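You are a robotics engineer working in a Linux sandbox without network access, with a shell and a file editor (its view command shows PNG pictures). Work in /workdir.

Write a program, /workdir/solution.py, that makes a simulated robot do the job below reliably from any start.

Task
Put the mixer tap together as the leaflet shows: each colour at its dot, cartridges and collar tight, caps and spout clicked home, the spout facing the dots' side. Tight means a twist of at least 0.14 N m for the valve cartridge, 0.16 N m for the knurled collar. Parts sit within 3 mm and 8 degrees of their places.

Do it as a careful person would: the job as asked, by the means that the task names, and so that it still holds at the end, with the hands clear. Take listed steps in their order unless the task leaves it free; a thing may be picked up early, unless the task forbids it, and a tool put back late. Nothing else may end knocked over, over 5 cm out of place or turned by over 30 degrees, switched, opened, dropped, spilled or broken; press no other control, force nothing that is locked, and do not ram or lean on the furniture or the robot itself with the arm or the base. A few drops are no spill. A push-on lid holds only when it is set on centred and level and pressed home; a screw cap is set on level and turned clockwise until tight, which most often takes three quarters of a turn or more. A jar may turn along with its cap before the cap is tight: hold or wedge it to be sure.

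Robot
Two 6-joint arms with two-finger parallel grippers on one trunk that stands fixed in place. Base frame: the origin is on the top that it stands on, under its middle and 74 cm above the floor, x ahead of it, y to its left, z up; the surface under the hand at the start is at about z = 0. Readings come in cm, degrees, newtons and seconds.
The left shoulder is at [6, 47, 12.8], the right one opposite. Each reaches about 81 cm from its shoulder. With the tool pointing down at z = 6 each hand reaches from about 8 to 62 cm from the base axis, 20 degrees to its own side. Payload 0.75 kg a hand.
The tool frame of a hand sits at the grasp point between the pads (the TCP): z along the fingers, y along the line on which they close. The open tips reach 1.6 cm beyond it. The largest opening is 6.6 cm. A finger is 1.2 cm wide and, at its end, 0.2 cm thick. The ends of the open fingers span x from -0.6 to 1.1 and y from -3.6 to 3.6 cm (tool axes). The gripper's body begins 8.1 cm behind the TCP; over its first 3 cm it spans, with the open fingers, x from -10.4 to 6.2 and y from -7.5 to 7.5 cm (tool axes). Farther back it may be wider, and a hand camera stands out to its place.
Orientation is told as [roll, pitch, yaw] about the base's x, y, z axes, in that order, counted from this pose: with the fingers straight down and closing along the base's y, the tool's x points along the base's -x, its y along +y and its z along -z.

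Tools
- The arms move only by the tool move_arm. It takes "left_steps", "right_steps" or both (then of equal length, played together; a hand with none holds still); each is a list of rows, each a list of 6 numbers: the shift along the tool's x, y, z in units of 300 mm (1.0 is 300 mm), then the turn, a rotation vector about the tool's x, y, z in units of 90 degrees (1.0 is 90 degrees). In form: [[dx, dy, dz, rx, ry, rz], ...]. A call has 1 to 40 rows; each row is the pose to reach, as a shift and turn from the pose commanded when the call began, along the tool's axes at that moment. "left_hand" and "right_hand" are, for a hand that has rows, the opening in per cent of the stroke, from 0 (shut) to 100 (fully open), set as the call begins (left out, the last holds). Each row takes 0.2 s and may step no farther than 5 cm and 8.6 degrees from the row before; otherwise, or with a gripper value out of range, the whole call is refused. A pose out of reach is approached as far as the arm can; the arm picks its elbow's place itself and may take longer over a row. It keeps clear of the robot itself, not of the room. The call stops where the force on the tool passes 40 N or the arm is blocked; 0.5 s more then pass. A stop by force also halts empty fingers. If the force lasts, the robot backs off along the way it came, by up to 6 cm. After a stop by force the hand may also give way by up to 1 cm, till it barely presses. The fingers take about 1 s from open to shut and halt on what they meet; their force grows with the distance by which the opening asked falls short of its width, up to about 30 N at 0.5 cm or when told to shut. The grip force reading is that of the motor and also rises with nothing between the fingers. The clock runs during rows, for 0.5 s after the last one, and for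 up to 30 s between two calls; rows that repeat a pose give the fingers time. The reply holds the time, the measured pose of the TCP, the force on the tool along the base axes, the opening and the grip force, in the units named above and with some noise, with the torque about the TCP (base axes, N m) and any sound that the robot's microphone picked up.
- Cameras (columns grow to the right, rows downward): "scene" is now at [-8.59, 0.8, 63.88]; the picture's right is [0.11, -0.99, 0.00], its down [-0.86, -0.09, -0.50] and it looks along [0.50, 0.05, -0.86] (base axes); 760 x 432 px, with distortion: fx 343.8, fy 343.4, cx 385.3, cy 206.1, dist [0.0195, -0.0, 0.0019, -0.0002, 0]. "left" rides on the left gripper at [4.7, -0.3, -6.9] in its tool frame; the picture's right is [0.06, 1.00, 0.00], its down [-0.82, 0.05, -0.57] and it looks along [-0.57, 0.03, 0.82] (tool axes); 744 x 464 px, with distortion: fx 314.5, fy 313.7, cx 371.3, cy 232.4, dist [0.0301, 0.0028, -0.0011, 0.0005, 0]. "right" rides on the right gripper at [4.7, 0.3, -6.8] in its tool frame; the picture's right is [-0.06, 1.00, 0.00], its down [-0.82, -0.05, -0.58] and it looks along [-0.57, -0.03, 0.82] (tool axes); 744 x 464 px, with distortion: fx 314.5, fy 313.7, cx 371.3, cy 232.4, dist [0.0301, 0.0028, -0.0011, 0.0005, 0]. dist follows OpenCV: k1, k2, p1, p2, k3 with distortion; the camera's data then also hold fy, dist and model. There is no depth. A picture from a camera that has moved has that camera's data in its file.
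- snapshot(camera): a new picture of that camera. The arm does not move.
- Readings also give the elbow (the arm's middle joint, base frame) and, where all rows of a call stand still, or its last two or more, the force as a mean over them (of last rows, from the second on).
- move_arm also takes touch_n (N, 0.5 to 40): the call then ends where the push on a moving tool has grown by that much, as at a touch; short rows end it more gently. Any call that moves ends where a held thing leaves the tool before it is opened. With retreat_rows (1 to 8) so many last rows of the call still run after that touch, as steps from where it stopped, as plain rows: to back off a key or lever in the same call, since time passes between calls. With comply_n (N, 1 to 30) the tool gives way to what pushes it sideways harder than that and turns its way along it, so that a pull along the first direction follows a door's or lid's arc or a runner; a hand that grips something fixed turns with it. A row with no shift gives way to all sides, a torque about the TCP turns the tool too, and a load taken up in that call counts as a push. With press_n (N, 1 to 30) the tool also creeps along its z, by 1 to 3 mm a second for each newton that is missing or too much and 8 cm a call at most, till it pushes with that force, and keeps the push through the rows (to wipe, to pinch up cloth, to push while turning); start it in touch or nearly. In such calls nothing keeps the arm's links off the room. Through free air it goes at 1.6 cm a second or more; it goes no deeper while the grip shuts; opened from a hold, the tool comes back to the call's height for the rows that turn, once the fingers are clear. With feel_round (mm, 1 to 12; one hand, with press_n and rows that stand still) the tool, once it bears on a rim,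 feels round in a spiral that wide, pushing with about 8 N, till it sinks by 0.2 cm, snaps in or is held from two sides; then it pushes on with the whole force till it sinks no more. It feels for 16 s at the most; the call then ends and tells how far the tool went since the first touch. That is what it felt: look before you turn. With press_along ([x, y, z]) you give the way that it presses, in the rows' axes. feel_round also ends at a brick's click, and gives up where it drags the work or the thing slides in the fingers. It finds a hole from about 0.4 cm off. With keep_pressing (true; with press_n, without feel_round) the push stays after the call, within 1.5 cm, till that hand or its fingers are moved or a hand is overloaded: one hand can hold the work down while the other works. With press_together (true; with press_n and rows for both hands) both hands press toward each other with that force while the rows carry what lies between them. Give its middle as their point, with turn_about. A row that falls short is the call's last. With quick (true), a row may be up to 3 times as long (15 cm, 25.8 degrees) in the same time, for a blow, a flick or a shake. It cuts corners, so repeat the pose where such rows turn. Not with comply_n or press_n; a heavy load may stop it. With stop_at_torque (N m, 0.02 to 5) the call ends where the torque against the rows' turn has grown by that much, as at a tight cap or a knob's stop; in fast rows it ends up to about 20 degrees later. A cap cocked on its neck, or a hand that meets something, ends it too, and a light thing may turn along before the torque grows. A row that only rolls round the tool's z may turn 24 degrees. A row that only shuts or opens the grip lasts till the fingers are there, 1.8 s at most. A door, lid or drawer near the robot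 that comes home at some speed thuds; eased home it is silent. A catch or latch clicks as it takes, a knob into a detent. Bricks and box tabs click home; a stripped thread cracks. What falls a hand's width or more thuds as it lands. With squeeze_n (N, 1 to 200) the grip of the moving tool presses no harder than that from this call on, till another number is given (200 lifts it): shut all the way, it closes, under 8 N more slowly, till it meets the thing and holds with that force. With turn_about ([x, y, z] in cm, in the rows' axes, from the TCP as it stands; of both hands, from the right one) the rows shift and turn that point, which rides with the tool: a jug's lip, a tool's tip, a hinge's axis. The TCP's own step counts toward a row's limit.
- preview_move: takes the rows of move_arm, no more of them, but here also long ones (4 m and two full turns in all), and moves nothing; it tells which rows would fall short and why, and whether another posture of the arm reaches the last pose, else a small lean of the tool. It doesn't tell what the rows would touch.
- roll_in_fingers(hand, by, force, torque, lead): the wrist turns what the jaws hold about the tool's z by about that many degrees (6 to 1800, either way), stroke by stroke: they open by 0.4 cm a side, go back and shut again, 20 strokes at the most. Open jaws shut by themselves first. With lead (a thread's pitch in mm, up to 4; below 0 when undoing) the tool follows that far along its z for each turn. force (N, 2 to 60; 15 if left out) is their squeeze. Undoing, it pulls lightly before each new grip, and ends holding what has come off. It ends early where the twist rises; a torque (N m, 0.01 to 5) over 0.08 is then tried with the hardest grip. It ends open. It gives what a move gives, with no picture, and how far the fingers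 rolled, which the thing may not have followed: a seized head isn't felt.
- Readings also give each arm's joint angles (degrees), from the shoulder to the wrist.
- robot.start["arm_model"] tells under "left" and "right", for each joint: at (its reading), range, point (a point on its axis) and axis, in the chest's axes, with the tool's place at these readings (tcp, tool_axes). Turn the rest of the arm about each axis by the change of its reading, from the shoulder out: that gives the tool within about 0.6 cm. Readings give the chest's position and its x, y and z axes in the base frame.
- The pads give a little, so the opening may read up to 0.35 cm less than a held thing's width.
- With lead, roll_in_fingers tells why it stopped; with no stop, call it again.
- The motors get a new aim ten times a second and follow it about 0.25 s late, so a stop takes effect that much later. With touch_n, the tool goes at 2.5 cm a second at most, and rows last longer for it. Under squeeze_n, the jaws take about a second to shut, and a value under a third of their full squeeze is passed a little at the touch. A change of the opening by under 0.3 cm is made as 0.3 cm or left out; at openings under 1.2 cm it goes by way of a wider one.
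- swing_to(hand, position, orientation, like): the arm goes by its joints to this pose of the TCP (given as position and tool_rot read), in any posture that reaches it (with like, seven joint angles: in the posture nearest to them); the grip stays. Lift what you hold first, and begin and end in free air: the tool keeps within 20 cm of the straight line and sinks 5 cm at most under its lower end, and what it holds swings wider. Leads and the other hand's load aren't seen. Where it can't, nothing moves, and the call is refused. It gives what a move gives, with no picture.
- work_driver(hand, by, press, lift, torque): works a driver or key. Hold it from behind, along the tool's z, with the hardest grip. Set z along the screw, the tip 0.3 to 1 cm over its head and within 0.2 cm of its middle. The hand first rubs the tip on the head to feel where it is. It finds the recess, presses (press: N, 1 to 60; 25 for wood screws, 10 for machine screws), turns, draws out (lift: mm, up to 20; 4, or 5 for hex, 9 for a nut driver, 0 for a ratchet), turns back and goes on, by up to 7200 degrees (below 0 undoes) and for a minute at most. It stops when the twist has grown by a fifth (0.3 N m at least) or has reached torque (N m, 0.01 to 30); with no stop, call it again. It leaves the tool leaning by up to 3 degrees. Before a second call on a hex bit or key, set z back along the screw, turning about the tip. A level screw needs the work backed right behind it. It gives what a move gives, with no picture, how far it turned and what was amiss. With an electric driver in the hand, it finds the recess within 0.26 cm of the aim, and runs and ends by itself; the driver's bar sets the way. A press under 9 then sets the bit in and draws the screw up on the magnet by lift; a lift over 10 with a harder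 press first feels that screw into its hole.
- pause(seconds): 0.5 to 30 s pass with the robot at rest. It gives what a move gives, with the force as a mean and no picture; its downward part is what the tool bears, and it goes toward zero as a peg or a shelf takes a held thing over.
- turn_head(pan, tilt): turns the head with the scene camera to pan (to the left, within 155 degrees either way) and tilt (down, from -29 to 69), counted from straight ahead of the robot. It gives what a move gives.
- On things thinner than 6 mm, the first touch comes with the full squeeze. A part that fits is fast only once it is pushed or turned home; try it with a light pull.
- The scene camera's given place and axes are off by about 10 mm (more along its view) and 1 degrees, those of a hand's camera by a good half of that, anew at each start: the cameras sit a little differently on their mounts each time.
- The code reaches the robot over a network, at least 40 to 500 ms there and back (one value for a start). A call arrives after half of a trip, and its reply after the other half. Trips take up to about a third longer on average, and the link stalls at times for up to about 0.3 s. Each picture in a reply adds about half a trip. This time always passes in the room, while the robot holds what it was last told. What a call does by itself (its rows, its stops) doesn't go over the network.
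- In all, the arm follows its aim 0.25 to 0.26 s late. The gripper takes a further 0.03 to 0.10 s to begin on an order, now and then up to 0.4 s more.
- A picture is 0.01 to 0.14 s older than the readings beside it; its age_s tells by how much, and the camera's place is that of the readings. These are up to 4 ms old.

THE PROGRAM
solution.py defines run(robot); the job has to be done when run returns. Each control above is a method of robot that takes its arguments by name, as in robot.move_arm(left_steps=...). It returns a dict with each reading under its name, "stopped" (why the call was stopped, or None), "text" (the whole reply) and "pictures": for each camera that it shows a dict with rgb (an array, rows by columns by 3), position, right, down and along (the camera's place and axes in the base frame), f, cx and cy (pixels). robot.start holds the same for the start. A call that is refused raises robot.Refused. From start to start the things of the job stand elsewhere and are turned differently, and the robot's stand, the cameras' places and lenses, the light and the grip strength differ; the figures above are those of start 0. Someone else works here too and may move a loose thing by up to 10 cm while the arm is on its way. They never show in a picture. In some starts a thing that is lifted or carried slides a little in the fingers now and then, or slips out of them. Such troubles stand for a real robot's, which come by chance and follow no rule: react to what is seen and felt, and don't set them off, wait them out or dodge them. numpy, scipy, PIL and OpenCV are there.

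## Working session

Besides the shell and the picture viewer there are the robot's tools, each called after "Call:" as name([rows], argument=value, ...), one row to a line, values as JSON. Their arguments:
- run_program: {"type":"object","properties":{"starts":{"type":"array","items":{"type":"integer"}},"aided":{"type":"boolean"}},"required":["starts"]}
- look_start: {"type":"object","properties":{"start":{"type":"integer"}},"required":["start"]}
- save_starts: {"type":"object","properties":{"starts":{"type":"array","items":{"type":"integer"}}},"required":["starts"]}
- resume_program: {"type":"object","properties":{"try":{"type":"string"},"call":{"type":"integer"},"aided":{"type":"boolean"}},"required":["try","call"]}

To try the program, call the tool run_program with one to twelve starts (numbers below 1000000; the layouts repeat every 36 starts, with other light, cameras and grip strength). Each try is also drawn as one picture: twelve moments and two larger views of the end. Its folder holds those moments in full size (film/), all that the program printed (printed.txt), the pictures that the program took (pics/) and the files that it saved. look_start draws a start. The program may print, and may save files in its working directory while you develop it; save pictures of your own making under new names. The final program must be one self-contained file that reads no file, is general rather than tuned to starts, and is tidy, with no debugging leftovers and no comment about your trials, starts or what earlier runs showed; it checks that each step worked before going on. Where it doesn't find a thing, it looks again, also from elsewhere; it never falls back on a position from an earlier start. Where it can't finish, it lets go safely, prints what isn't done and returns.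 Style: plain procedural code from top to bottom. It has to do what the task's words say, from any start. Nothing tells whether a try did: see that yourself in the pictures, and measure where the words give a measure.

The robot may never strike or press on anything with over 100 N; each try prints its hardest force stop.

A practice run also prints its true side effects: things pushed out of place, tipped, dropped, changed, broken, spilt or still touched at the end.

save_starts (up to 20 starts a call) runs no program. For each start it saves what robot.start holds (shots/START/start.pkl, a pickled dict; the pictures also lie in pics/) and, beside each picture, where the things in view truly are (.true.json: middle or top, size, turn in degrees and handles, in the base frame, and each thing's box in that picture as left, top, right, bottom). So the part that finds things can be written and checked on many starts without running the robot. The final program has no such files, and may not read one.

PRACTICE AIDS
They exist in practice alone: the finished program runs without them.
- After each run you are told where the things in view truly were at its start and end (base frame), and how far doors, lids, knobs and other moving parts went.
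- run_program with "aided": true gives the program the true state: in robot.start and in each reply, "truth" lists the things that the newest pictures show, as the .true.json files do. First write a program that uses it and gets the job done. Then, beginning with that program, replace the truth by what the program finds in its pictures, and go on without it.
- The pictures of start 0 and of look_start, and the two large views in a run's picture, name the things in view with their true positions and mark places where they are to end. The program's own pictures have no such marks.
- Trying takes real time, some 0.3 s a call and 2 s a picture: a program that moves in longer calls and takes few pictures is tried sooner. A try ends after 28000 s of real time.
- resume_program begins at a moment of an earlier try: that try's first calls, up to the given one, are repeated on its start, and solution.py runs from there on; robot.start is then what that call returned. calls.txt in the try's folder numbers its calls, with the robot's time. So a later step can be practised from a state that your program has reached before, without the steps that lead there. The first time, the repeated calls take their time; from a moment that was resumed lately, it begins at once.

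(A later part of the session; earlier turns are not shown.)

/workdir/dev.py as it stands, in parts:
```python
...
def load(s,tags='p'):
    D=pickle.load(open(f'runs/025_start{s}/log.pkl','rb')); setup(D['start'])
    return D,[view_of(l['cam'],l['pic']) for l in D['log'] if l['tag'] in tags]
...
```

```bash
cd /workdir; python3 an.py 038 2>&1 | cut -c1-220 | head -80; for s in 0 15 3 6; do echo "#### $s"; awk '/== step 16/{p=1} p' runs/038_start$s/notes.txt | cut -c1-200 | head -42; done
```

```text
038_start0  99 calls 1179 cpu 108 | 3:bldge relay2,turned1215 | 10:recap pecks1 | 12:stner FAILED1,found again1 | 16:spout pecks15,FAILED6,found again6,shift[ 0.   0.  -0.6],NOSNAP | Not done, from this step on: spout at
038_start15  99 calls 1000 cpu 83 | 3:bldge turned1215 | 16:spout pecks9,FAILED1,STOP2,NOSNAP | Not done, from this step on: spout at the middle boss
038_start3  99 calls 1056 cpu 89 | 0:seeal Z5.0/t17 | 3:bldge relay2 | 7:shoud FAILED1,found again1,relay2 | 10:recap pecks3 | 14:speal Z7.1/t11 | 16:spout FAILED1,NOSNAP | Not done, from this step on: spout at the middl
038_start6  99 calls 1058 cpu 107 | 4:baing FAILED1,STOP1 | 6:shoud pecks2 | 14:speal Z7.3/t19 | 15:colar STOP1,found again1 | 16:spout FAILED7,STOP1,found again6,NOSNAP | Not done, from this step on: spout at the middle
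#### 0
== step 16 calls 968 cpu 84
spout middle right [ 45.02 -19.17] cost 3.1 head -1 pitch -35 
  route left 3 -0.1 [11.57 22.   22.  ]
  route right 4 -0.1 [22.16 17.    9.    8.24]
  locate [0.   0.02 0.2 ] 0.45
  locate [0. 0. 0.] 0.51
  at [ 0.12 -0.08  0.06]
  shut 1.73
  route right 3 -0.1 [15.   15.   13.25]
  spigot [ 0.24  0.12 -0.21] 0.32 w 1.73
  collar [-0.08  0.05] 0.33
  down 7.25 [0. 0.] [-0.06 -0.05  0.01] [0.09 0.02 0.56] [2.8 5.4 1.3]
  down 7.25 [0.16 0.  ] [-0.03 -0.03 -0.09] [ 0.07 -0.04  0.56] [-1.  -1.7 -0.6]
  down 7.25 [0.08 0.14] [-0.05 -0.09 -0.09] [ 0.07 -0.03  0.54] [-1.4 -1.2 -1.2]
  down 7.25 [-0.08  0.14] [ 0.02 -0.03 -0.05] [ 0.1  -0.05  0.53] [-0.8 -2.  -1.8]
  down 7.25 [-0.16  0.  ] [0.01 0.02 0.09] [0.17 0.03 0.54] [0.6 0.7 0.5]
  down 7.25 [-0.08 -0.14] [0.01 0.04 0.05] [0.12 0.07 0.55] [ 0.4 -0.1 -0.8]
  down 7.25 [ 0.08 -0.14] [-0.02 -0.03 -0.05] [0.03 0.   0.57] [ 0.3  0.4 -0.5]
  down 7.25 [0.32 0.  ] [-0.03 -0.02 -0.04] [ 0.04 -0.    0.53] [0.6 1.8 0. ]
  down 7.25 [0.25 0.21] [-0.05  0.06  0.04] [0.1  0.05 0.49] [ 0.   1.4 -0.1]
  down 7.25 [0.06 0.32] [ 0.03 -0.13 -0.05] [ 0.06 -0.07  0.54] [ 0.2 -0.1 -0.4]
  down 7.25 [-0.16  0.28] [-0.03 -0.02 -0.05] [0.22 0.06 0.52] [1.7 4.7 2.3]
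  down 7.25 [-0.3   0.11] [ 0.01 -0.   -0.11] [0.17 0.03 0.54] [0.3 1.7 0.3]
  down 7.25 [-0.3  -0.11] [-0.01  0.04  0.04] [0.08 0.   0.51] [ 0.1 -1.5  0.2]
  down 7.25 [-0.16 -0.28] [-0.04 -0.27 -0.39] [ 0.11 -0.05  0.46] [0.7 0.9 0.3]
  down 7.25 [ 0.06 -0.32] [ 0.01 -0.04 -0.07] [0.14 0.03 0.37] [3.1 6.4 1.8]
  down 7.25 [ 0.25 -0.21] [-0.03 -0.03 -0.16] [-0.01 -0.23  0.35] [-2.3 -7.7 -3.5]
  route right 3 -0.1 [15.   15.    7.45]
  in hand [ 0.   0.  -0.6] 0.85 w 1.73
spout middle right [ 45.02 -19.15] cost 3.1 head -6 pitch -35 
  route right 3 -0.3 [7.98 8.44 8.44]
  locate [0.17 1.44 0.19] 0.07
  FAILED [ 42.78 -19.44   8.44] 
  route right 4 -0.1 [ 9. 17. 22. 22.]
  route right 3 -0.1 [22.15 20.   20.  ]
  route right 3 -0.1 [20.06 21.   21.  ]
  route right 3 -0.1 [21.03 20.   20.  ]
  route right 3 -0.1 [20.03 20.   20.  ]
  found again [-1.01  0.05 -0.2 ]
spout middle right [ 44.02 -19.1 ] cost 2.9 head -82 pitch -34 
  route right 3 -0.1 [20.03  8.27  8.27]
  locate [1.26 0.11 0.26] 0.13
#### 15
== step 16 calls 922 cpu 75
spout middle right [ 44.88 -18.95] cost 2.9 head 164 pitch -36 
  route left 3 -0.1 [11.48 22.   22.  ]
  route right 4 1.5 [22.   17.    9.    8.21]
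STOP right ["right joints allow a turn about the tool's z of: [300.0, -50.0]", 'stops so far: 1, the hardest at 40 N', 'stopped in row 25 (right hand): the force on the tool passed its limit at 40 N (
  FAILED [ 43.35 -16.02  11.96] 
STOP right ['right hand out of reach, approached as far as the arm can: row 5 (row 5: joint 5 at its end (1 is at the shoulder); short by 2.3 cm and 2.0 degrees)', "right joints allow a turn about the
spout middle right [ 44.88 -18.95] cost 3.1 head -1 pitch -35 
  route right 4 -0.1 [15.77 17.    9.    8.24]
  locate [-0.   -0.05  0.24] 0.47
  locate [0.   0.02 0.09] 0.47
  at [ 0.04 -0.07  0.04]
  shut 1.71
  route right 3 -0.1 [15.   15.   13.31]
  spigot [-0.04  0.02 -0.2 ] 0.35 w 1.71
  collar [-0.08  0.03] 0.41
  down 7.25 [0. 0.] [-0.01  0.    0.11] [0.15 0.05 0.76] [2.  3.1 3.2]
  down 7.25 [0.16 0.  ] [-0.03  0.03 -0.03] [0.15 0.08 0.52] [ 0.2 -0.3  0.2]
  down 7.25 [0.08 0.14] [ 0.04 -0.01  0.14] [0.25 0.08 0.69] [-0.7 -3.2 -0.1]
  down 7.25 [-0.08  0.14] [-0.01 -0.    0.01] [0.31 0.1  0.71] [0.9 2.  0.6]
  down 7.25 [-0.16  0.  ] [-0.03 -0.03  0.01] [0.34 0.14 0.71] [1.7 0.4 1.2]
  down 7.25 [-0.08 -0.14] [-0.02  0.01  0.11] [0.21 0.25 0.71] [1.1 1.5 2.1]
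  down 7.25 [ 0.08 -0.14] [0.02 0.02 0.1 ] [0.26 0.2  0.67] [ 2.1  1.9 -0.2]
  down 7.25 [0.32 0.  ] [0.   0.06 0.12] [0.27 0.19 0.51] [2.6 3.1 1.5]
  down 7.25 [0.25 0.21] [-0.06  0.01 -0.03] [ 0.1  -0.05  0.38] [-0.4 -2.7 -1.6]
  down 7.25 [0.06 0.32] [-0.03 -0.02  0.03] [ 0.03 -0.02 -0.09] [ 1.6  3.6 -1. ]
  down [ 0.   -0.01 -0.03] [-1.6 -5.1 -3.2]
  placed unseen
swivel left -120 of -120 cost 2.0 head -30 pitch -35
  route right 4 0.2 [12.63 17.   22.   22.  ]
  route left 4 0.1 [22.16 17.   13.62 13.62]
  locate [ 0.04  0.08 -0.02] 0.07
== step 99 calls 1000 cpu 83
  route left 3 -0.0 [19. 22. 22.]
  route right 3 -0.3 [22.18 22.   22.  ]
#### 3
== step 16 calls 1006 cpu 84
spout middle right [ 45.74 -18.53] cost 3.0 head 2 pitch -35 
  route left 3 -0.1 [11.32 22.   22.  ]
  route right 4 -0.1 [22.19 17.    9.    8.24]
  locate [0.   0.   0.22] 0.55
  locate [-0.01  0.05 -0.3 ] 0.52
  at [ 0.36 -0.1   0.15]
  shut 2.5
  FAILED [ 46.3  -18.5    3.77] 
spout middle right [ 45.73 -18.48] cost 7.3 head 28 pitch -36 
  route right 3 -0.3 [6.28 8.13 8.13]
  locate [0.   0.   0.08] 0.58
  locate [0.   0.   0.04] 0.48
  at [ 0.16 -0.13  0.02]
  shut 1.67
  route right 3 -0.1 [15.   15.   13.45]
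  spigot [ 0.03 -0.04 -0.09] 0.40 w 1.66
  collar [-0.11 -0.02] 0.53
  down 7.25 [0. 0.] [ 0.03 -0.04 -0.02] [0.05 0.04 0.27] [ 0.6 -0.7 -1.6]
  down [0.14 0.03 0.28] [-1.  -1.5 -1.9]
  placed unseen
swivel left -110 of -110 cost 1.0 head -10 pitch -35
  route right 4 0.0 [15. 17. 22. 22.]
  route left 4 0.3 [22.14 17.   13.62 13.62]
  locate [-0.01 -0.05  0.36] 0.01
== step 99 calls 1056 cpu 89
  route left 4 0.2 [15. 17. 22. 22.]
  route right 3 -0.3 [21.95 22.   22.  ]
#### 6
== step 16 calls 937 cpu 77
spout middle right [ 45.34 -19.59] cost 3.0 head -1 pitch -35 
  route left 3 -0.1 [11.88 22.   22.  ]
  route right 4 -0.1 [22.2  17.    9.    8.24]
  locate [0.   0.   0.23] 0.43
  locate [ 0.    0.   -0.02] 0.56
  at [ 0.   -0.03 -0.1 ]
  shut 1.7
STOP right ["right joints allow a turn about the tool's z of: [120.0, -220.0]", 'stops so far: 1, the hardest at 40 N', 'stopped in row 9 (right hand): the force on the tool passed its limit at 40 N (
  route right 3 -0.3 [4.92 7.43 7.43]
  in hand [0. 0. 0.] 0.96 w 1.7
spout middle right [ 45.34 -19.59] cost 2.8 head 11 pitch -35 
  route right 3 -0.3 [11.09  8.45  8.45]
  locate [-0.07  0.4   0.14] 0.05
  FAILED [ 43.07 -20.48   8.4 ] 
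  route right 4 -0.1 [ 9. 17. 22. 22.]
  route right 3 -0.1 [22.08 20.   20.  ]
  route right 3 -0.1 [19.87 21.   21.  ]
  route right 3 -0.1 [21.09 20.   20.  ]
  route right 3 -0.1 [20.09 20.   20.  ]
  found again [-2.21  2.47 -0.21]
spout middle right [ 43.13 -17.12] cost 3.1 head 13 pitch -35 
  route right 3 -0.1 [20.02  8.24  8.24]
  locate [ 0.04 -0.23 -0.04] 0.09
  FAILED [ 41.24 -18.06   8.22] 
  route right 4 -0.1 [ 9. 17. 22. 22.]
  route right 3 -0.1 [22.02 21.   21.  ]
  route right 3 -0.1 [21.02 21.   21.  ]
  route right 3 -0.1 [21.08 20.   20.  ]
  route right 3 -0.1 [19.91 20.   20.  ]
  found again [-0.99 -0.08  0.  ]
spout middle right [ 42.14 -17.2 ] cost 3.3 head 24 pitch -35 
  route right 3 -0.1 [20.08  8.24  8.24]
  locate [ 0.5  -1.23  0.04] 0.02
  FAILED [ 40.33 -18.41   8.12] 
  route right 4 0.2 [ 9. 17. 22. 22.]
  route right 3 -0.1 [21.82 21.   21.  ]
  route right 3 -0.1 [21.28 21.   21.  ]
  route right 3 -0.1 [20.78 20.   20.  ]
  route right 3 -0.1 [19.79 20.   20.  ]
  found again [ 0.42 -0.12  0.  ]
spout middle right [ 42.56 -17.32] cost 3.1 head 17 pitch -35 
```

```bash
cd /workdir; cat t8.py; cat lg.py; python3 t8.py "038_start0,038_start15,038_start3" "n=='spout' and t in ('held','placed')" 9 420
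```

```text
from lg import *
ims=[]
for r in sys.argv[1].split(','):
    L=logs(r); S=[l for l in L if eval(sys.argv[2],dict(n=l.get('name',''),t=l['tag'],c=l['calls']))][:int(sys.argv[3])]
    ims+=[tile(l,zoom=int(sys.argv[5]) if len(sys.argv)>5 else 240,size=int(sys.argv[4])) for l in S]; ims+=[ims[0]*0]*(int(sys.argv[3])-len(S))
mont(ims,min(int(sys.argv[3])*max(1,6//int(sys.argv[3])),8),'tmp/m.png',1)
from dev import *
def logs(run):
    d=sorted(glob.glob(f'runs/{run}*'))[0]; L=[]
    with open(d+'/log.pkl','rb') as f:
        while 1:
            try: L.append(pickle.load(f))
            except EOFError: break
    S=pickle.load(open(d+'/state0.pkl','rb')); ARM.clear(); ARM.update(S['arm']); WORLD.clear(); WORLD.update(S['world'])
    return L
def V(l):
    v=dict(l['view']); v['rgb']=cv2.imdecode(v['rgb'],1); return v
def tile(l,zoom=240,size=None,outl=True):
    v=V(l); n=l.get('name') or l['boss']+' boss'; sh=SHAPES[n]; pose=l['pose'] if 'pose' in l else WORLD['seats'][v['hand'],l['boss']]
    if n=='spout': sh=sh+SHAPES['spigot']; im=v['rgb'][:,:,::-1].copy(); e=outline(moved(sh,pose),v['T'][:3,3],.15)[0]; [cv2.circle(im,(int(p[0]),int(p[1])),1,(0,255,0),-1) for p in project(v,e[:,0]).clip(-1e3,1e3)]; return cv2.resize(im[:,140:604],(zoom,zoom),interpolation=cv2.INTER_AREA)[::-1,::-1].copy()
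    im=draw(v,sh,pose,size=size,zoom=zoom)[::-1,::-1].copy(); cv2.putText(im,'%s %d'%(l['tag'],l['calls']),(2,12),0,.4,(0,255,255)); return im
if __name__=='__main__':
    L=logs(sys.argv[1]); ims=[tile(l,size=None if l['tag']=='seat' else 75 if 'ring' not in l['name'] and 'handle' not in l['name'] and 'collar' not in l['name'] else 110) for l in L if eval(sys.argv[2],dict(n=l.get('name',''),t=l['tag'],c=l['calls']))]
    mont(ims[:int(sys.argv[3]) if len(sys.argv)>3 else 24],6,'tmp/m.png',1)
```

```bash
cd /workdir; cat src/c_shapes.py
```

```text
# ---------------------------------------------------------------- the things, as sets of round solids

def solid(start, end, radius, colour='chrome', hole=0.0, taper=None, rims=True):
    """A cylinder or cone between two points; plain numbers are heights on the z axis."""
    start, end = [np.array(p, float) if np.ndim(p) else p * UP for p in (start, end)]
    axis = (end - start) / length(end - start)
    across = np.cross([0.36, 0.48, 0.8], axis)
    across /= length(across)
    return {'T': frame(np.c_[across, np.cross(axis, across), axis], start), 'height': length(end - start),
            'radii': (radius, taper or radius), 'hole': hole, 'colour': colour, 'rims': rims}


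def moved(shape, T):
    return [dict(s, T=T @ s['T']) for s in shape]


def arch(degrees):
    return np.array([ARCH_RADIUS * (1 - np.cos(np.radians(degrees))), 0, ARCH_HEIGHT + ARCH_RADIUS * np.sin(np.radians(degrees))])


ARCH_RADIUS, ARCH_HEIGHT, BOSS_SPACING = 4.3, 10.2, 7.5
SHAPES = {
    'seat seal': [solid(0, 0.8, 0.9, 'black', 0.42)],
    'base ring': [solid(0, 0.8, 2.3, 'black', 1.6)],
    'shroud': [solid(0, 3.0, 2.0, hole=1.6), solid(3.0, 3.4, 2.0, hole=0.5, taper=1.6)],
    'handle': [solid(0, 1.6, 1.1, hole=0.52)] + [
        solid(UP + a * d, UP + b * d, r, rims=False) for d in turn(2, np.arange(4) * 90)[..., 0]
        for a, b, r in ((1.1, 2.0, 0.35), (2.05, 2.75, 0.52))],
    'strainer': [solid(0, 0.8, 1.25, 'green')],
    'bush': [solid(0, 1.4, 1.25, 'white', 0.95)],
    'spout seal': [solid(0, 0.8, 1.25, 'orange', 0.97)],
    'collar': [solid(0, 1.2, 2.2, hole=1.85), solid(1.2, 1.8, 2.2, hole=0.98, taper=2.12)],
    'spout': [solid(2.6, 3.5, 1.3), solid(3.5, ARCH_HEIGHT, 0.9, rims=False),
              solid(arch(180), arch(180) - 2.7 * UP, 0.95, rims=False)]
    + [solid(arch(a), arch(a + 20), 0.9, rims=False) for a in range(0, 180, 20)],
    'spigot': [solid(0.25, 2.6, 0.9, 'brass'), solid(2.6, 3.5, 1.3)],
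    'stand': [solid(0, 2.6, 2.5, 'dark')],
    'middle boss': [solid(4.4, 7.4, 1.77, 'brass', 1.37)],
}
for tint in ('red', 'blue'):
    SHAPES[tint + ' boss'] = [solid(4.4, 6.4, 1.46, 'brass', 1.04)]
    SHAPES[tint + ' cap'] = [solid(0, 0.8, 0.9, tint), solid(0.8, 1.2, 0.9, tint, taper=0.7)]
    SHAPES[tint + ' cartridge'] = [solid(0, 1.2, 0.9, 'brass'), solid(1.2, 2.4, 1.35, 'brass'),
                                   solid(2.4, 3.0, 1.2, tint), solid(3.0, 5.8, 0.4, 'brass')]
SHAPES['bosses'] = (SHAPES['middle boss'] + moved(SHAPES['red boss'], frame(p=[0, BOSS_SPACING, 0]))
                    + moved(SHAPES['blue boss'], frame(p=[0, -BOSS_SPACING, 0])))


# ---------------------------------------------------------------- finding shapes in pictures

# Mean and spread of log(red / green), log(green / blue) and log brightness, as compared with the table.
COLOURS = {
    'wood': [[0.10, 0.16, 0.0], [0.08, 0.15, 0.3]], 'dark': [[0.15, 0.12, -0.8], [0.12, 0.17, 0.35]],
    'black': [[-0.08, -0.08, -0.7], [0.1, 0.12, 0.55]], 'white': [[-0.06, -0.08, 0.35], [0.08, 0.1, 0.3]],
    'green': [[-0.75, 0.45, -0.3], [0.2, 0.2, 0.6]], 'orange': [[0.42, 0.54, -0.1], [0.12, 0.17, 0.35]],
    'brass': [[0.22, 0.95, -0.4], [0.13, 0.3, 0.45]], 'red': [[0.85, 0.1, -0.45], [0.3, 0.18, 0.55]],
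    'blue': [[-0.52, -0.68, -0.25], [0.22, 0.2, 0.5]],
}
LABEL = {name: k + 1 for k, name in enumerate(COLOURS)}


def prepare(view):
    """Add to a view the direction of its edges and its colours as compared with the table's."""
    if 'edges' in view:
        return view
    view['clear'] = clear_pixels(view)
    log = np.log(cv2.GaussianBlur(view['rgb'].astype(np.float32), (0, 0), 0.8) + 10)
    gx, gy = cv2.Sobel(log, -1, 1, 0) / 8, cv2.Sobel(log, -1, 0, 1) / 8
    xx, yy, xy = (gx * gx).mean(2), (gy * gy).mean(2), (gx * gy).mean(2)
    edges = np.dstack([xx - yy, 2 * xy]) * (view['clear'] / (xx + yy + 0.045 ** 2))[..., None]
    view['edges'] = np.round(edges * 127).astype(np.int16)
    colours = np.dstack([log[..., 0] - log[..., 1], log[..., 1] - log[..., 2], log.mean(2)])
    small, weight = colours[2::4, 2::4], view['clear'][2::4, 2::4]
    weight = weight * np.exp(-((small[..., :2] - [0.26, 0.36]) ** 2 / [0.15 ** 2, 0.2 ** 2]).sum(2)).astype(np.float32) + np.float32(1e-9)
    table = cv2.GaussianBlur(small * weight[..., None], (0, 0), 15) / cv2.GaussianBlur(weight, (0, 0), 15)[..., None]
    colours -= cv2.resize(table, colours.shape[1::-1]) * np.float32([0.5, 0.5, 1])
    misfit = [(((colours - mean) / spread) ** 2) @ np.float32([0.5] * 3) + np.log(spread).sum()
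              for mean, spread in np.float32(list(COLOURS.values()))]
    view['colours'] = (np.argmin(misfit, 0) + 1).astype(np.uint8) * view['clear']
    return view


def hidden(points, eye, shape):
    """Which points some solid of the shape hides from the eye."""
    T = np.array([s['T'] for s in shape])
    p = (points - T[:, None, :3, 3]) @ T[:, :3, :3]
    d = ((eye - points) / length(eye - points)[:, None]) @ T[:, :3, :3] + 1e-9
    height, outer, hole = np.array([[s['height'], min(s['radii']), s['hole']] for s in shape]).T[..., None]
    ends = np.sort([-p[..., 2] / d[..., 2], (height - p[..., 2]) / d[..., 2]], 0)
    a, b, c = (d[..., :2] ** 2).sum(2), (p * d)[..., :2].sum(2), (p[..., :2] ** 2).sum(2)
    inside = []
    for radius in (outer - 0.03, hole + 0.03 * (hole > 0)):
        half = np.sqrt(np.maximum(b * b - a * (c - radius ** 2), 0))
        inside.append(np.maximum(np.minimum((half - b) / a, ends[1]) - np.maximum((-half - b) / a, np.maximum(ends[0], 0)), 0))
    return (inside[0] - inside[1] > 0.06).any(0)


def outline(shape, eye, spacing, others=()):
    """What the eye sees of a shape: edge points with their directions, and surface points with their colours."""
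    edges, skin, colours = [], [], []
    for s in shape:
        (r0, r1), height, hole = s['radii'], s['height'], s['hole']
        angles = np.linspace(0, 2 * np.pi, max(int(6.3 * r0 / spacing), 8), endpoint=False)
        out, onward = [np.c_[np.cos(a), np.sin(a), 0 * a] for a in (angles, angles + np.pi / 2)]
        e = (eye - s['T'][:3, 3]) @ s['T'][:3, :3]
        found = []
        if s['rims']:
            found = [[r * out + z * UP, onward] for r, z in ((r0, 0), (r1, height))[r0 != r1:]]
            found += [[hole * out + height * (e[2] > 0) * UP, onward]] * (hole > 0)
        share = (np.arange(int(height / spacing + 0.5))[:, None] + 0.5) / max(int(height / spacing + 0.5), 1)
        if r0 == r1 and length(e[:2]) > 1.2 * r0:
            for a in np.arctan2(e[1], e[0]) + np.array([-1, 1]) * np.arccos(r0 / length(e[:2])):
                found.append([[r0 * np.cos(a), r0 * np.sin(a), 0] + share * height * UP, 0 * share + UP])
        edges += [np.stack([carry(s['T'], p), d @ s['T'][:3, :3].T], 1) for p, d in found]
        if s['colour'] != 'chrome':
            top = out[::2] * (r1 + hole) / 2 + height * (e[2] > 0) * UP
            side = out[out @ e > 0.35 * length(e)] * (r0 + r1) / 2 + height / 2 * UP
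            skin.append(carry(s['T'], np.r_[top[:len(top) * int(abs(e[2]) > 0.3 * length(e))], side]))
            colours += [LABEL[s['colour']]] * len(skin[-1])
    edges, skin = np.concatenate(edges), np.concatenate(skin + [np.zeros((0, 3))])
    seen = ~hidden(np.r_[edges[:, 0], skin], eye, list(shape) + list(others))
    return edges[seen[:len(edges)]], skin[seen[len(edges):]], np.array(colours)[seen[len(edges):]]


def likeness(shape, poses, views, others=(), spacing=0.3):
    """How well the views show the shape at each of some nearby poses, by edges and colours: 0 to 1."""
    middle, sums, weights = poses[len(poses) // 2], np.zeros((2, len(poses))), np.zeros((2, 1))
    back = np.linalg.inv(middle)
    for view in views:
        edges, skin, colours = outline(shape, carry(back, view['T'][None, :3, 3])[0], spacing, moved(others, back))
        at = project(view, carry(middle, np.r_[edges[:, 0], skin]))
        clear = sample(prepare(view)['clear'], at) > 0
        along = project(view, carry(middle, edges[:, 0] + 0.01 * edges[:, 1])) - at[:len(edges)]
        angle = 2 * np.arctan2(along[:, 1], along[:, 0])
        pixels = project(view, carry(poses, np.r_[edges[:, 0], skin]))
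        across = -np.c_[np.cos(angle), np.sin(angle)] * clear[:len(edges), None] / 127
        sums[0] += (sample(view['edges'], pixels[:, :len(edges)]) * across).sum((1, 2))
        sums[1] += (sample(view['colours'], pixels[:, len(edges):]) == colours) @ (1.0 * clear[len(edges):])
        weights[:, 0] += clear[:len(edges)].sum(), clear[len(edges):].sum()
    edges, colours = (sums + [[0], [1]]) / (weights + [[8], [1]])
    return edges * (0.3 + 0.7 * colours)


def fit(shape, pose, views, spans, step, others=(), rounds=3):
    """Search round a pose for the best likeness. Each span is a shift and a turn about the pose's origin, either way."""
    spans = np.array(spans, float)
    size = max(length(s['T'][:3, 3]) + s['radii'][0] for s in shape)
    reach = length(spans[:, :3]) + np.radians(length(spans[:, 3:])) * size
    for _ in range(rounds):
        counts = np.ceil(reach / step - 1e-6).astype(int)
        grid = np.stack(np.meshgrid(*[np.linspace(-1, 1, 2 * n + 1) for n in counts], indexing='ij'), -1).reshape(-1, len(spans)) @ spans
        poses = frame(Rotation.from_rotvec(grid[:, 3:], degrees=True).as_matrix() @ pose[:3, :3], pose[:3, 3] + grid[:, :3])
        scores = likeness(shape, poses, views, others, np.clip(3 * step, 0.15, 0.5))
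        pose, spans, reach, step = poses[scores.argmax()], spans / counts[:, None] * 0.8, reach / counts * 0.8, step * 0.4
    return pose, scores.max()


def sliding(cm, degrees=0):
    """Spans for a thing that slides, and perhaps turns, on a level surface."""
    return [[cm, 0, 0, 0, 0, 0], [0, cm, 0, 0, 0, 0]] + [[0, 0, 0, 0, 0, degrees]] * (degrees > 0)


def best_views(views, point, count):
    """The views that show the surroundings of a point largest."""
    around = point + 1.2 * turn(2, np.arange(4) * 90)[..., 0]
    views = [v for v in views if sample(prepare(v)['clear'], project(v, around)).all() and v['T'][2, 3] > point[2] + 3]
    return sorted(views, key=lambda v: length(v['T'][:3, 3] - point) ** 2 / (v['T'][2, 3] - point[2]))[:count]


def plan_view(views, grid):
    """For level points: how much the views show there of edges (0) and of each colour (its label)."""
    total, weights = np.zeros(grid.shape[:2] + (len(LABEL) + 1,)), 1e-9
    for view in views:
        pixels, sight = project(prepare(view), grid), view['T'][:3, 3] - grid
        labels = sample(view['colours'], pixels)
        weight = (labels > 0) * np.maximum(sight[..., 2] / length(sight) - 0.4, 0) / length(sight)
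        shares = 1.0 * (labels[..., None] == np.arange(len(LABEL) + 1))
        shares[..., 0] = length(sample(view['edges'], pixels) / 127)
        total, weights = total + shares * weight[..., None], weights + weight
    return total / weights[..., None]
```

View /workdir/tmp/m.png

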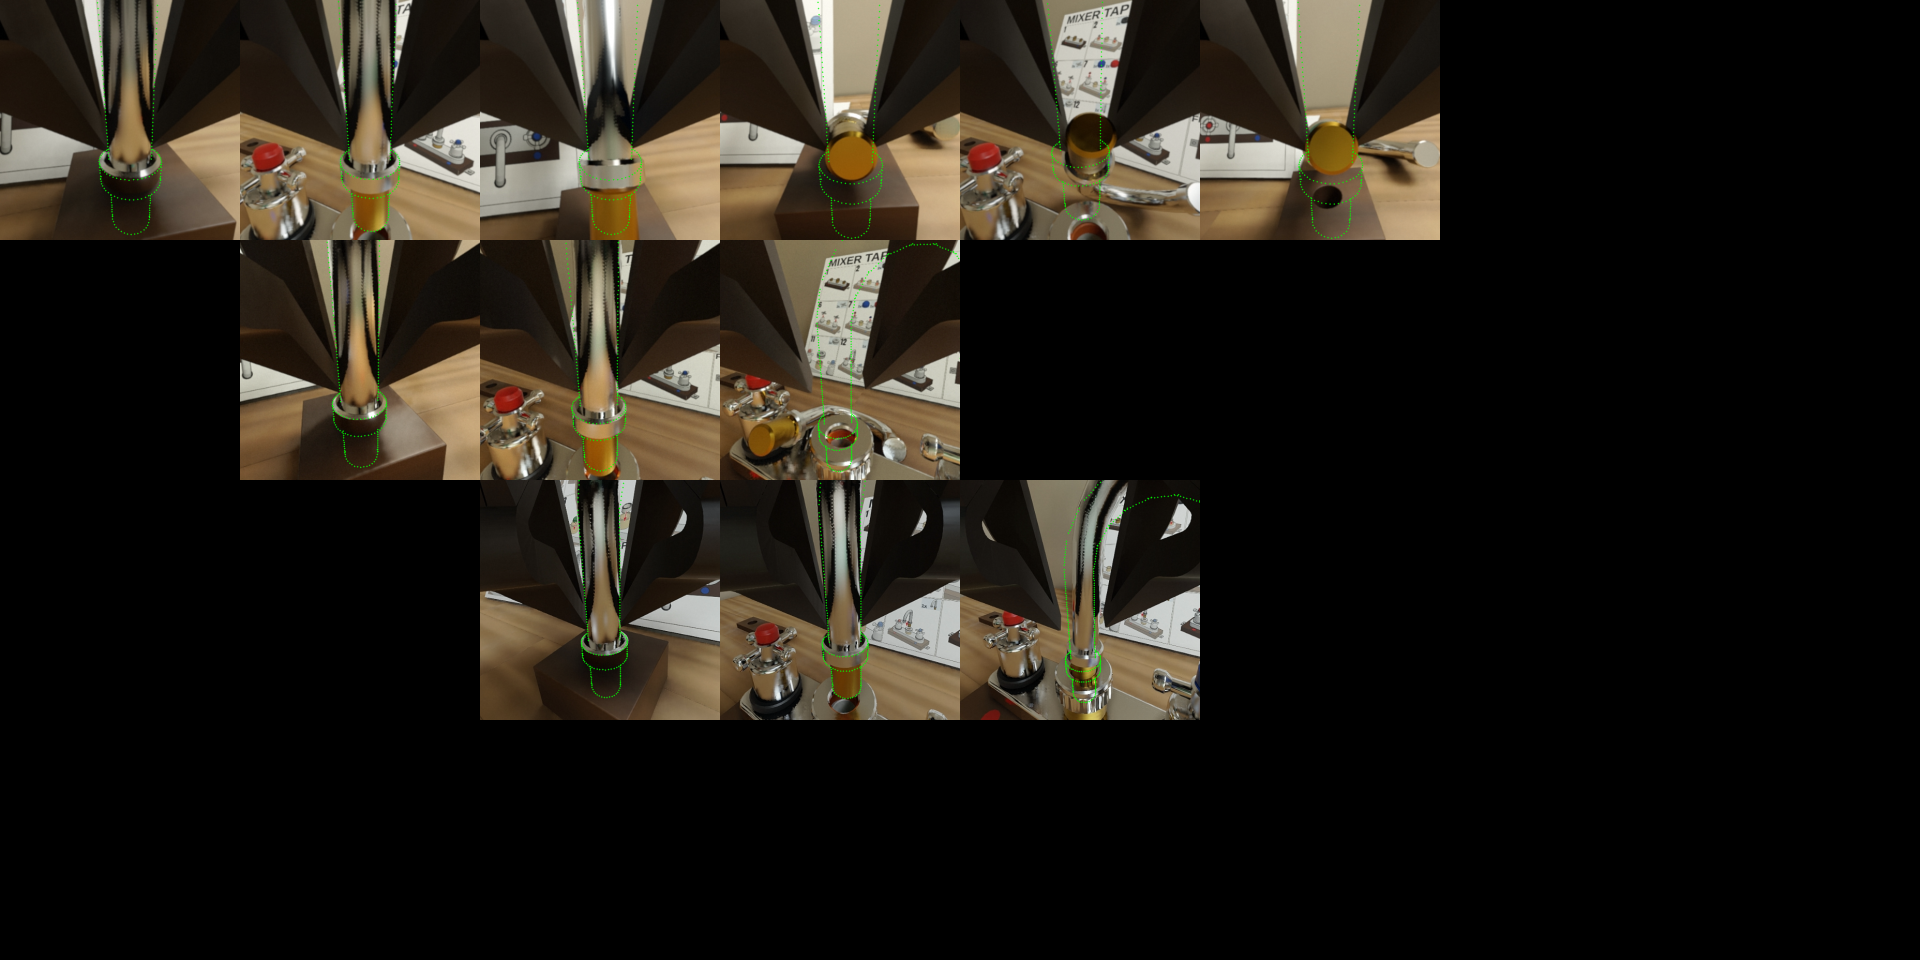

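```bash
cd /workdir; grep -l -i spout exp/m*.py; ls runs | tr '\n' ' '; python3 - <<'E'
import json,glob
for s in range(20):
    T={}
    for f in glob.glob(f'shots/{s}/pics/*.true.json')+glob.glob(f'shots/{s}/*.true.json'):
        d=json.load(open(f)); d=d['things'] if isinstance(d,dict) and 'things' in d else d
        for t in d: T[t['name']]=t
    print(s,[(n,t.get('centre'),t.get('yaw')) for n,t in T.items() if n in('tap spout',) or 'body' in n or 'stand' in n])
E
cat src/a_base.py
```

```text
exp/m7.py
exp/m8.py
exp/m9.py
002_start1 003_start0 004_start0 005_start0 006_start0 006_start1 006_start7 007_start0 008_start0 008_start4 009_start0 010_start0 011_start0 012_start0 013_start0 014_start0 015_start0 016_start0 017_start0 018_start0 019_start0 020_start0 021_start0 022_start0 023_start0 024_start0 025_start0 025_start10 025_start13 025_start16 026_start13 027_start13 028_start13 029_start0 030_start0 031_start1 031_start15 031_start2 031_start3 031_start4 031_start5 031_start6 031_start7 031_start8 031_start9 032_start4 033_start0 033_start15 034_start0 034_start1 034_start2 035_start3 035_start4 035_start5 036_start5 037_start0 037_start1 037_start15 037_start2 037_start3 037_start6 038_start0 038_start15 038_start3 038_start6 0 []
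1 []
2 []
3 []
4 []
5 []
6 []
7 []
8 []
9 []
10 []
11 []
12 []
13 []
14 []
15 []
16 []
17 []
18 []
19 []
import cv2
import numpy as np
from scipy.optimize import least_squares
from scipy.sparse import coo_matrix
from scipy.sparse.csgraph import connected_components
from scipy.spatial import cKDTree
from scipy.spatial.transform import Rotation

# ---------------------------------------------------------------- arm geometry (cm, degrees)

SIDE = {'left': -1, 'right': 1}
UPPER_ARM, FOREARM, HAND_LENGTH, ELBOW_BEND = 30.585, 30.0, 19.97, 11.23
JOINT_LOW = np.array([-60, -100, 24, -150, 12, -170])
JOINT_HIGH = np.array([74.5, 67, 168, 150, 122, 170])
FULL_OPENING = 6.6
DOWN = np.diag([-1.0, 1.0, -1.0])
UP = np.array([0.0, 0.0, 1.0])
ARM = {}


def turn(axis, degrees):
    """Rotation matrices about the x, y or z axis (0, 1, 2)."""
    angle = np.radians(degrees)
    i, j = (axis + 1) % 3, (axis + 2) % 3
    R = np.zeros(np.shape(angle) + (3, 3))
    R[..., axis, axis] = 1
    R[..., i, i] = R[..., j, j] = np.cos(angle)
    R[..., j, i] = np.sin(angle)
    R[..., i, j] = -np.sin(angle)
    return R


def frame(R=np.eye(3), p=(0, 0, 0)):
    T = np.zeros(np.broadcast_shapes(np.shape(R)[:-2], np.shape(p)[:-1]) + (4, 4))
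    T[..., :3, :3], T[..., :3, 3], T[..., 3, 3] = R, p, 1
    return T


def twist(v):
    """The frame given by a shift and a rotation vector."""
    return frame(Rotation.from_rotvec(v[3:6], degrees=True).as_matrix(), v[:3])


def rotvec(R):
    return Rotation.from_matrix(R[..., :3, :3]).as_rotvec(degrees=True)


def carry(T, points):
    return points @ np.swapaxes(T[..., :3, :3], -1, -2) + T[..., None, :3, 3]


def shifted(T, shift):
    return frame(p=shift) @ T


def length(v):
    return np.linalg.norm(v, axis=-1)


def wrap(degrees, period=360):
    return (degrees + period / 2) % period - period / 2


def heading_of(T):
    return np.degrees(np.arctan2(T[..., 1, 0], T[..., 0, 0]))


def tip_frame(p, heading, pitch=0.0):
    """Fingertips at p, closing level and across the heading; a negative pitch leans them along it."""
    return frame(turn(2, heading) @ turn(1, pitch) @ DOWN, p)


def shoulder(hand):
    return np.array([6.0, -47.0 * SIDE[hand], 12.8])


def forward(hand, q):
    """Tool frame and elbow for the joint angles q."""
    s = SIDE[hand]
    plane = turn(2, s * q[..., 0])
    fore = plane @ turn(1, q[..., 1] + q[..., 2])
    R = fore @ turn(2, s * q[..., 3]) @ turn(1, q[..., 4]) @ turn(2, s * q[..., 5])
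    elbow = shoulder(hand) + UPPER_ARM * (plane @ turn(1, q[..., 1] + ELBOW_BEND))[..., 2]
    return frame(R, elbow + FOREARM * fore[..., 2] + HAND_LENGTH * R[..., 2]), elbow


def inverse(hand, T):
    """Joint angles for tool frames, elbow up; what lies beyond reach gets a stretched elbow."""
    s = SIDE[hand]
    wrist = T[..., :3, 3] - HAND_LENGTH * T[..., :3, 2] - shoulder(hand)
    heading = np.degrees(np.arctan2(wrist[..., 1], wrist[..., 0]))
    bend = np.arccos(np.clip((length(wrist) ** 2 - UPPER_ARM ** 2 - FOREARM ** 2) / (2 * UPPER_ARM * FOREARM), -1, 1))
    lean = np.degrees(np.arctan2(length(wrist[..., :2]), wrist[..., 2])
                      - np.arctan2(FOREARM * np.sin(bend), UPPER_ARM + FOREARM * np.cos(bend)))
    bend = np.degrees(bend)
    M = np.swapaxes(turn(2, heading) @ turn(1, lean + bend), -1, -2) @ T[..., :3, :3]
    return np.stack([s * heading, lean - ELBOW_BEND, bend + ELBOW_BEND,
                     s * np.degrees(np.arctan2(M[..., 1, 2], M[..., 0, 2])),
                     np.degrees(np.arccos(np.clip(M[..., 2, 2], -1, 1))),
                     s * np.degrees(np.arctan2(M[..., 2, 1], -M[..., 2, 0]))], -1)


def flange(hand, q):
    """Where the tool truly is for the joint readings q."""
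    return ARM[hand]['base'] @ forward(hand, q + ARM[hand]['offset'])[0]


def tips(hand, q=None):
    return flange(hand, ARM[hand]['q'] if q is None else q) @ ARM[hand]['tips']


def joints_for(hand, T):
    arm = ARM[hand]
    return inverse(hand, np.linalg.inv(arm['base']) @ T @ np.linalg.inv(arm['tips'])) - arm['offset']


def in_range(q, spare=0.0):
    return ((q > JOINT_LOW + spare) & (q < JOINT_HIGH - spare)).all(-1)
```

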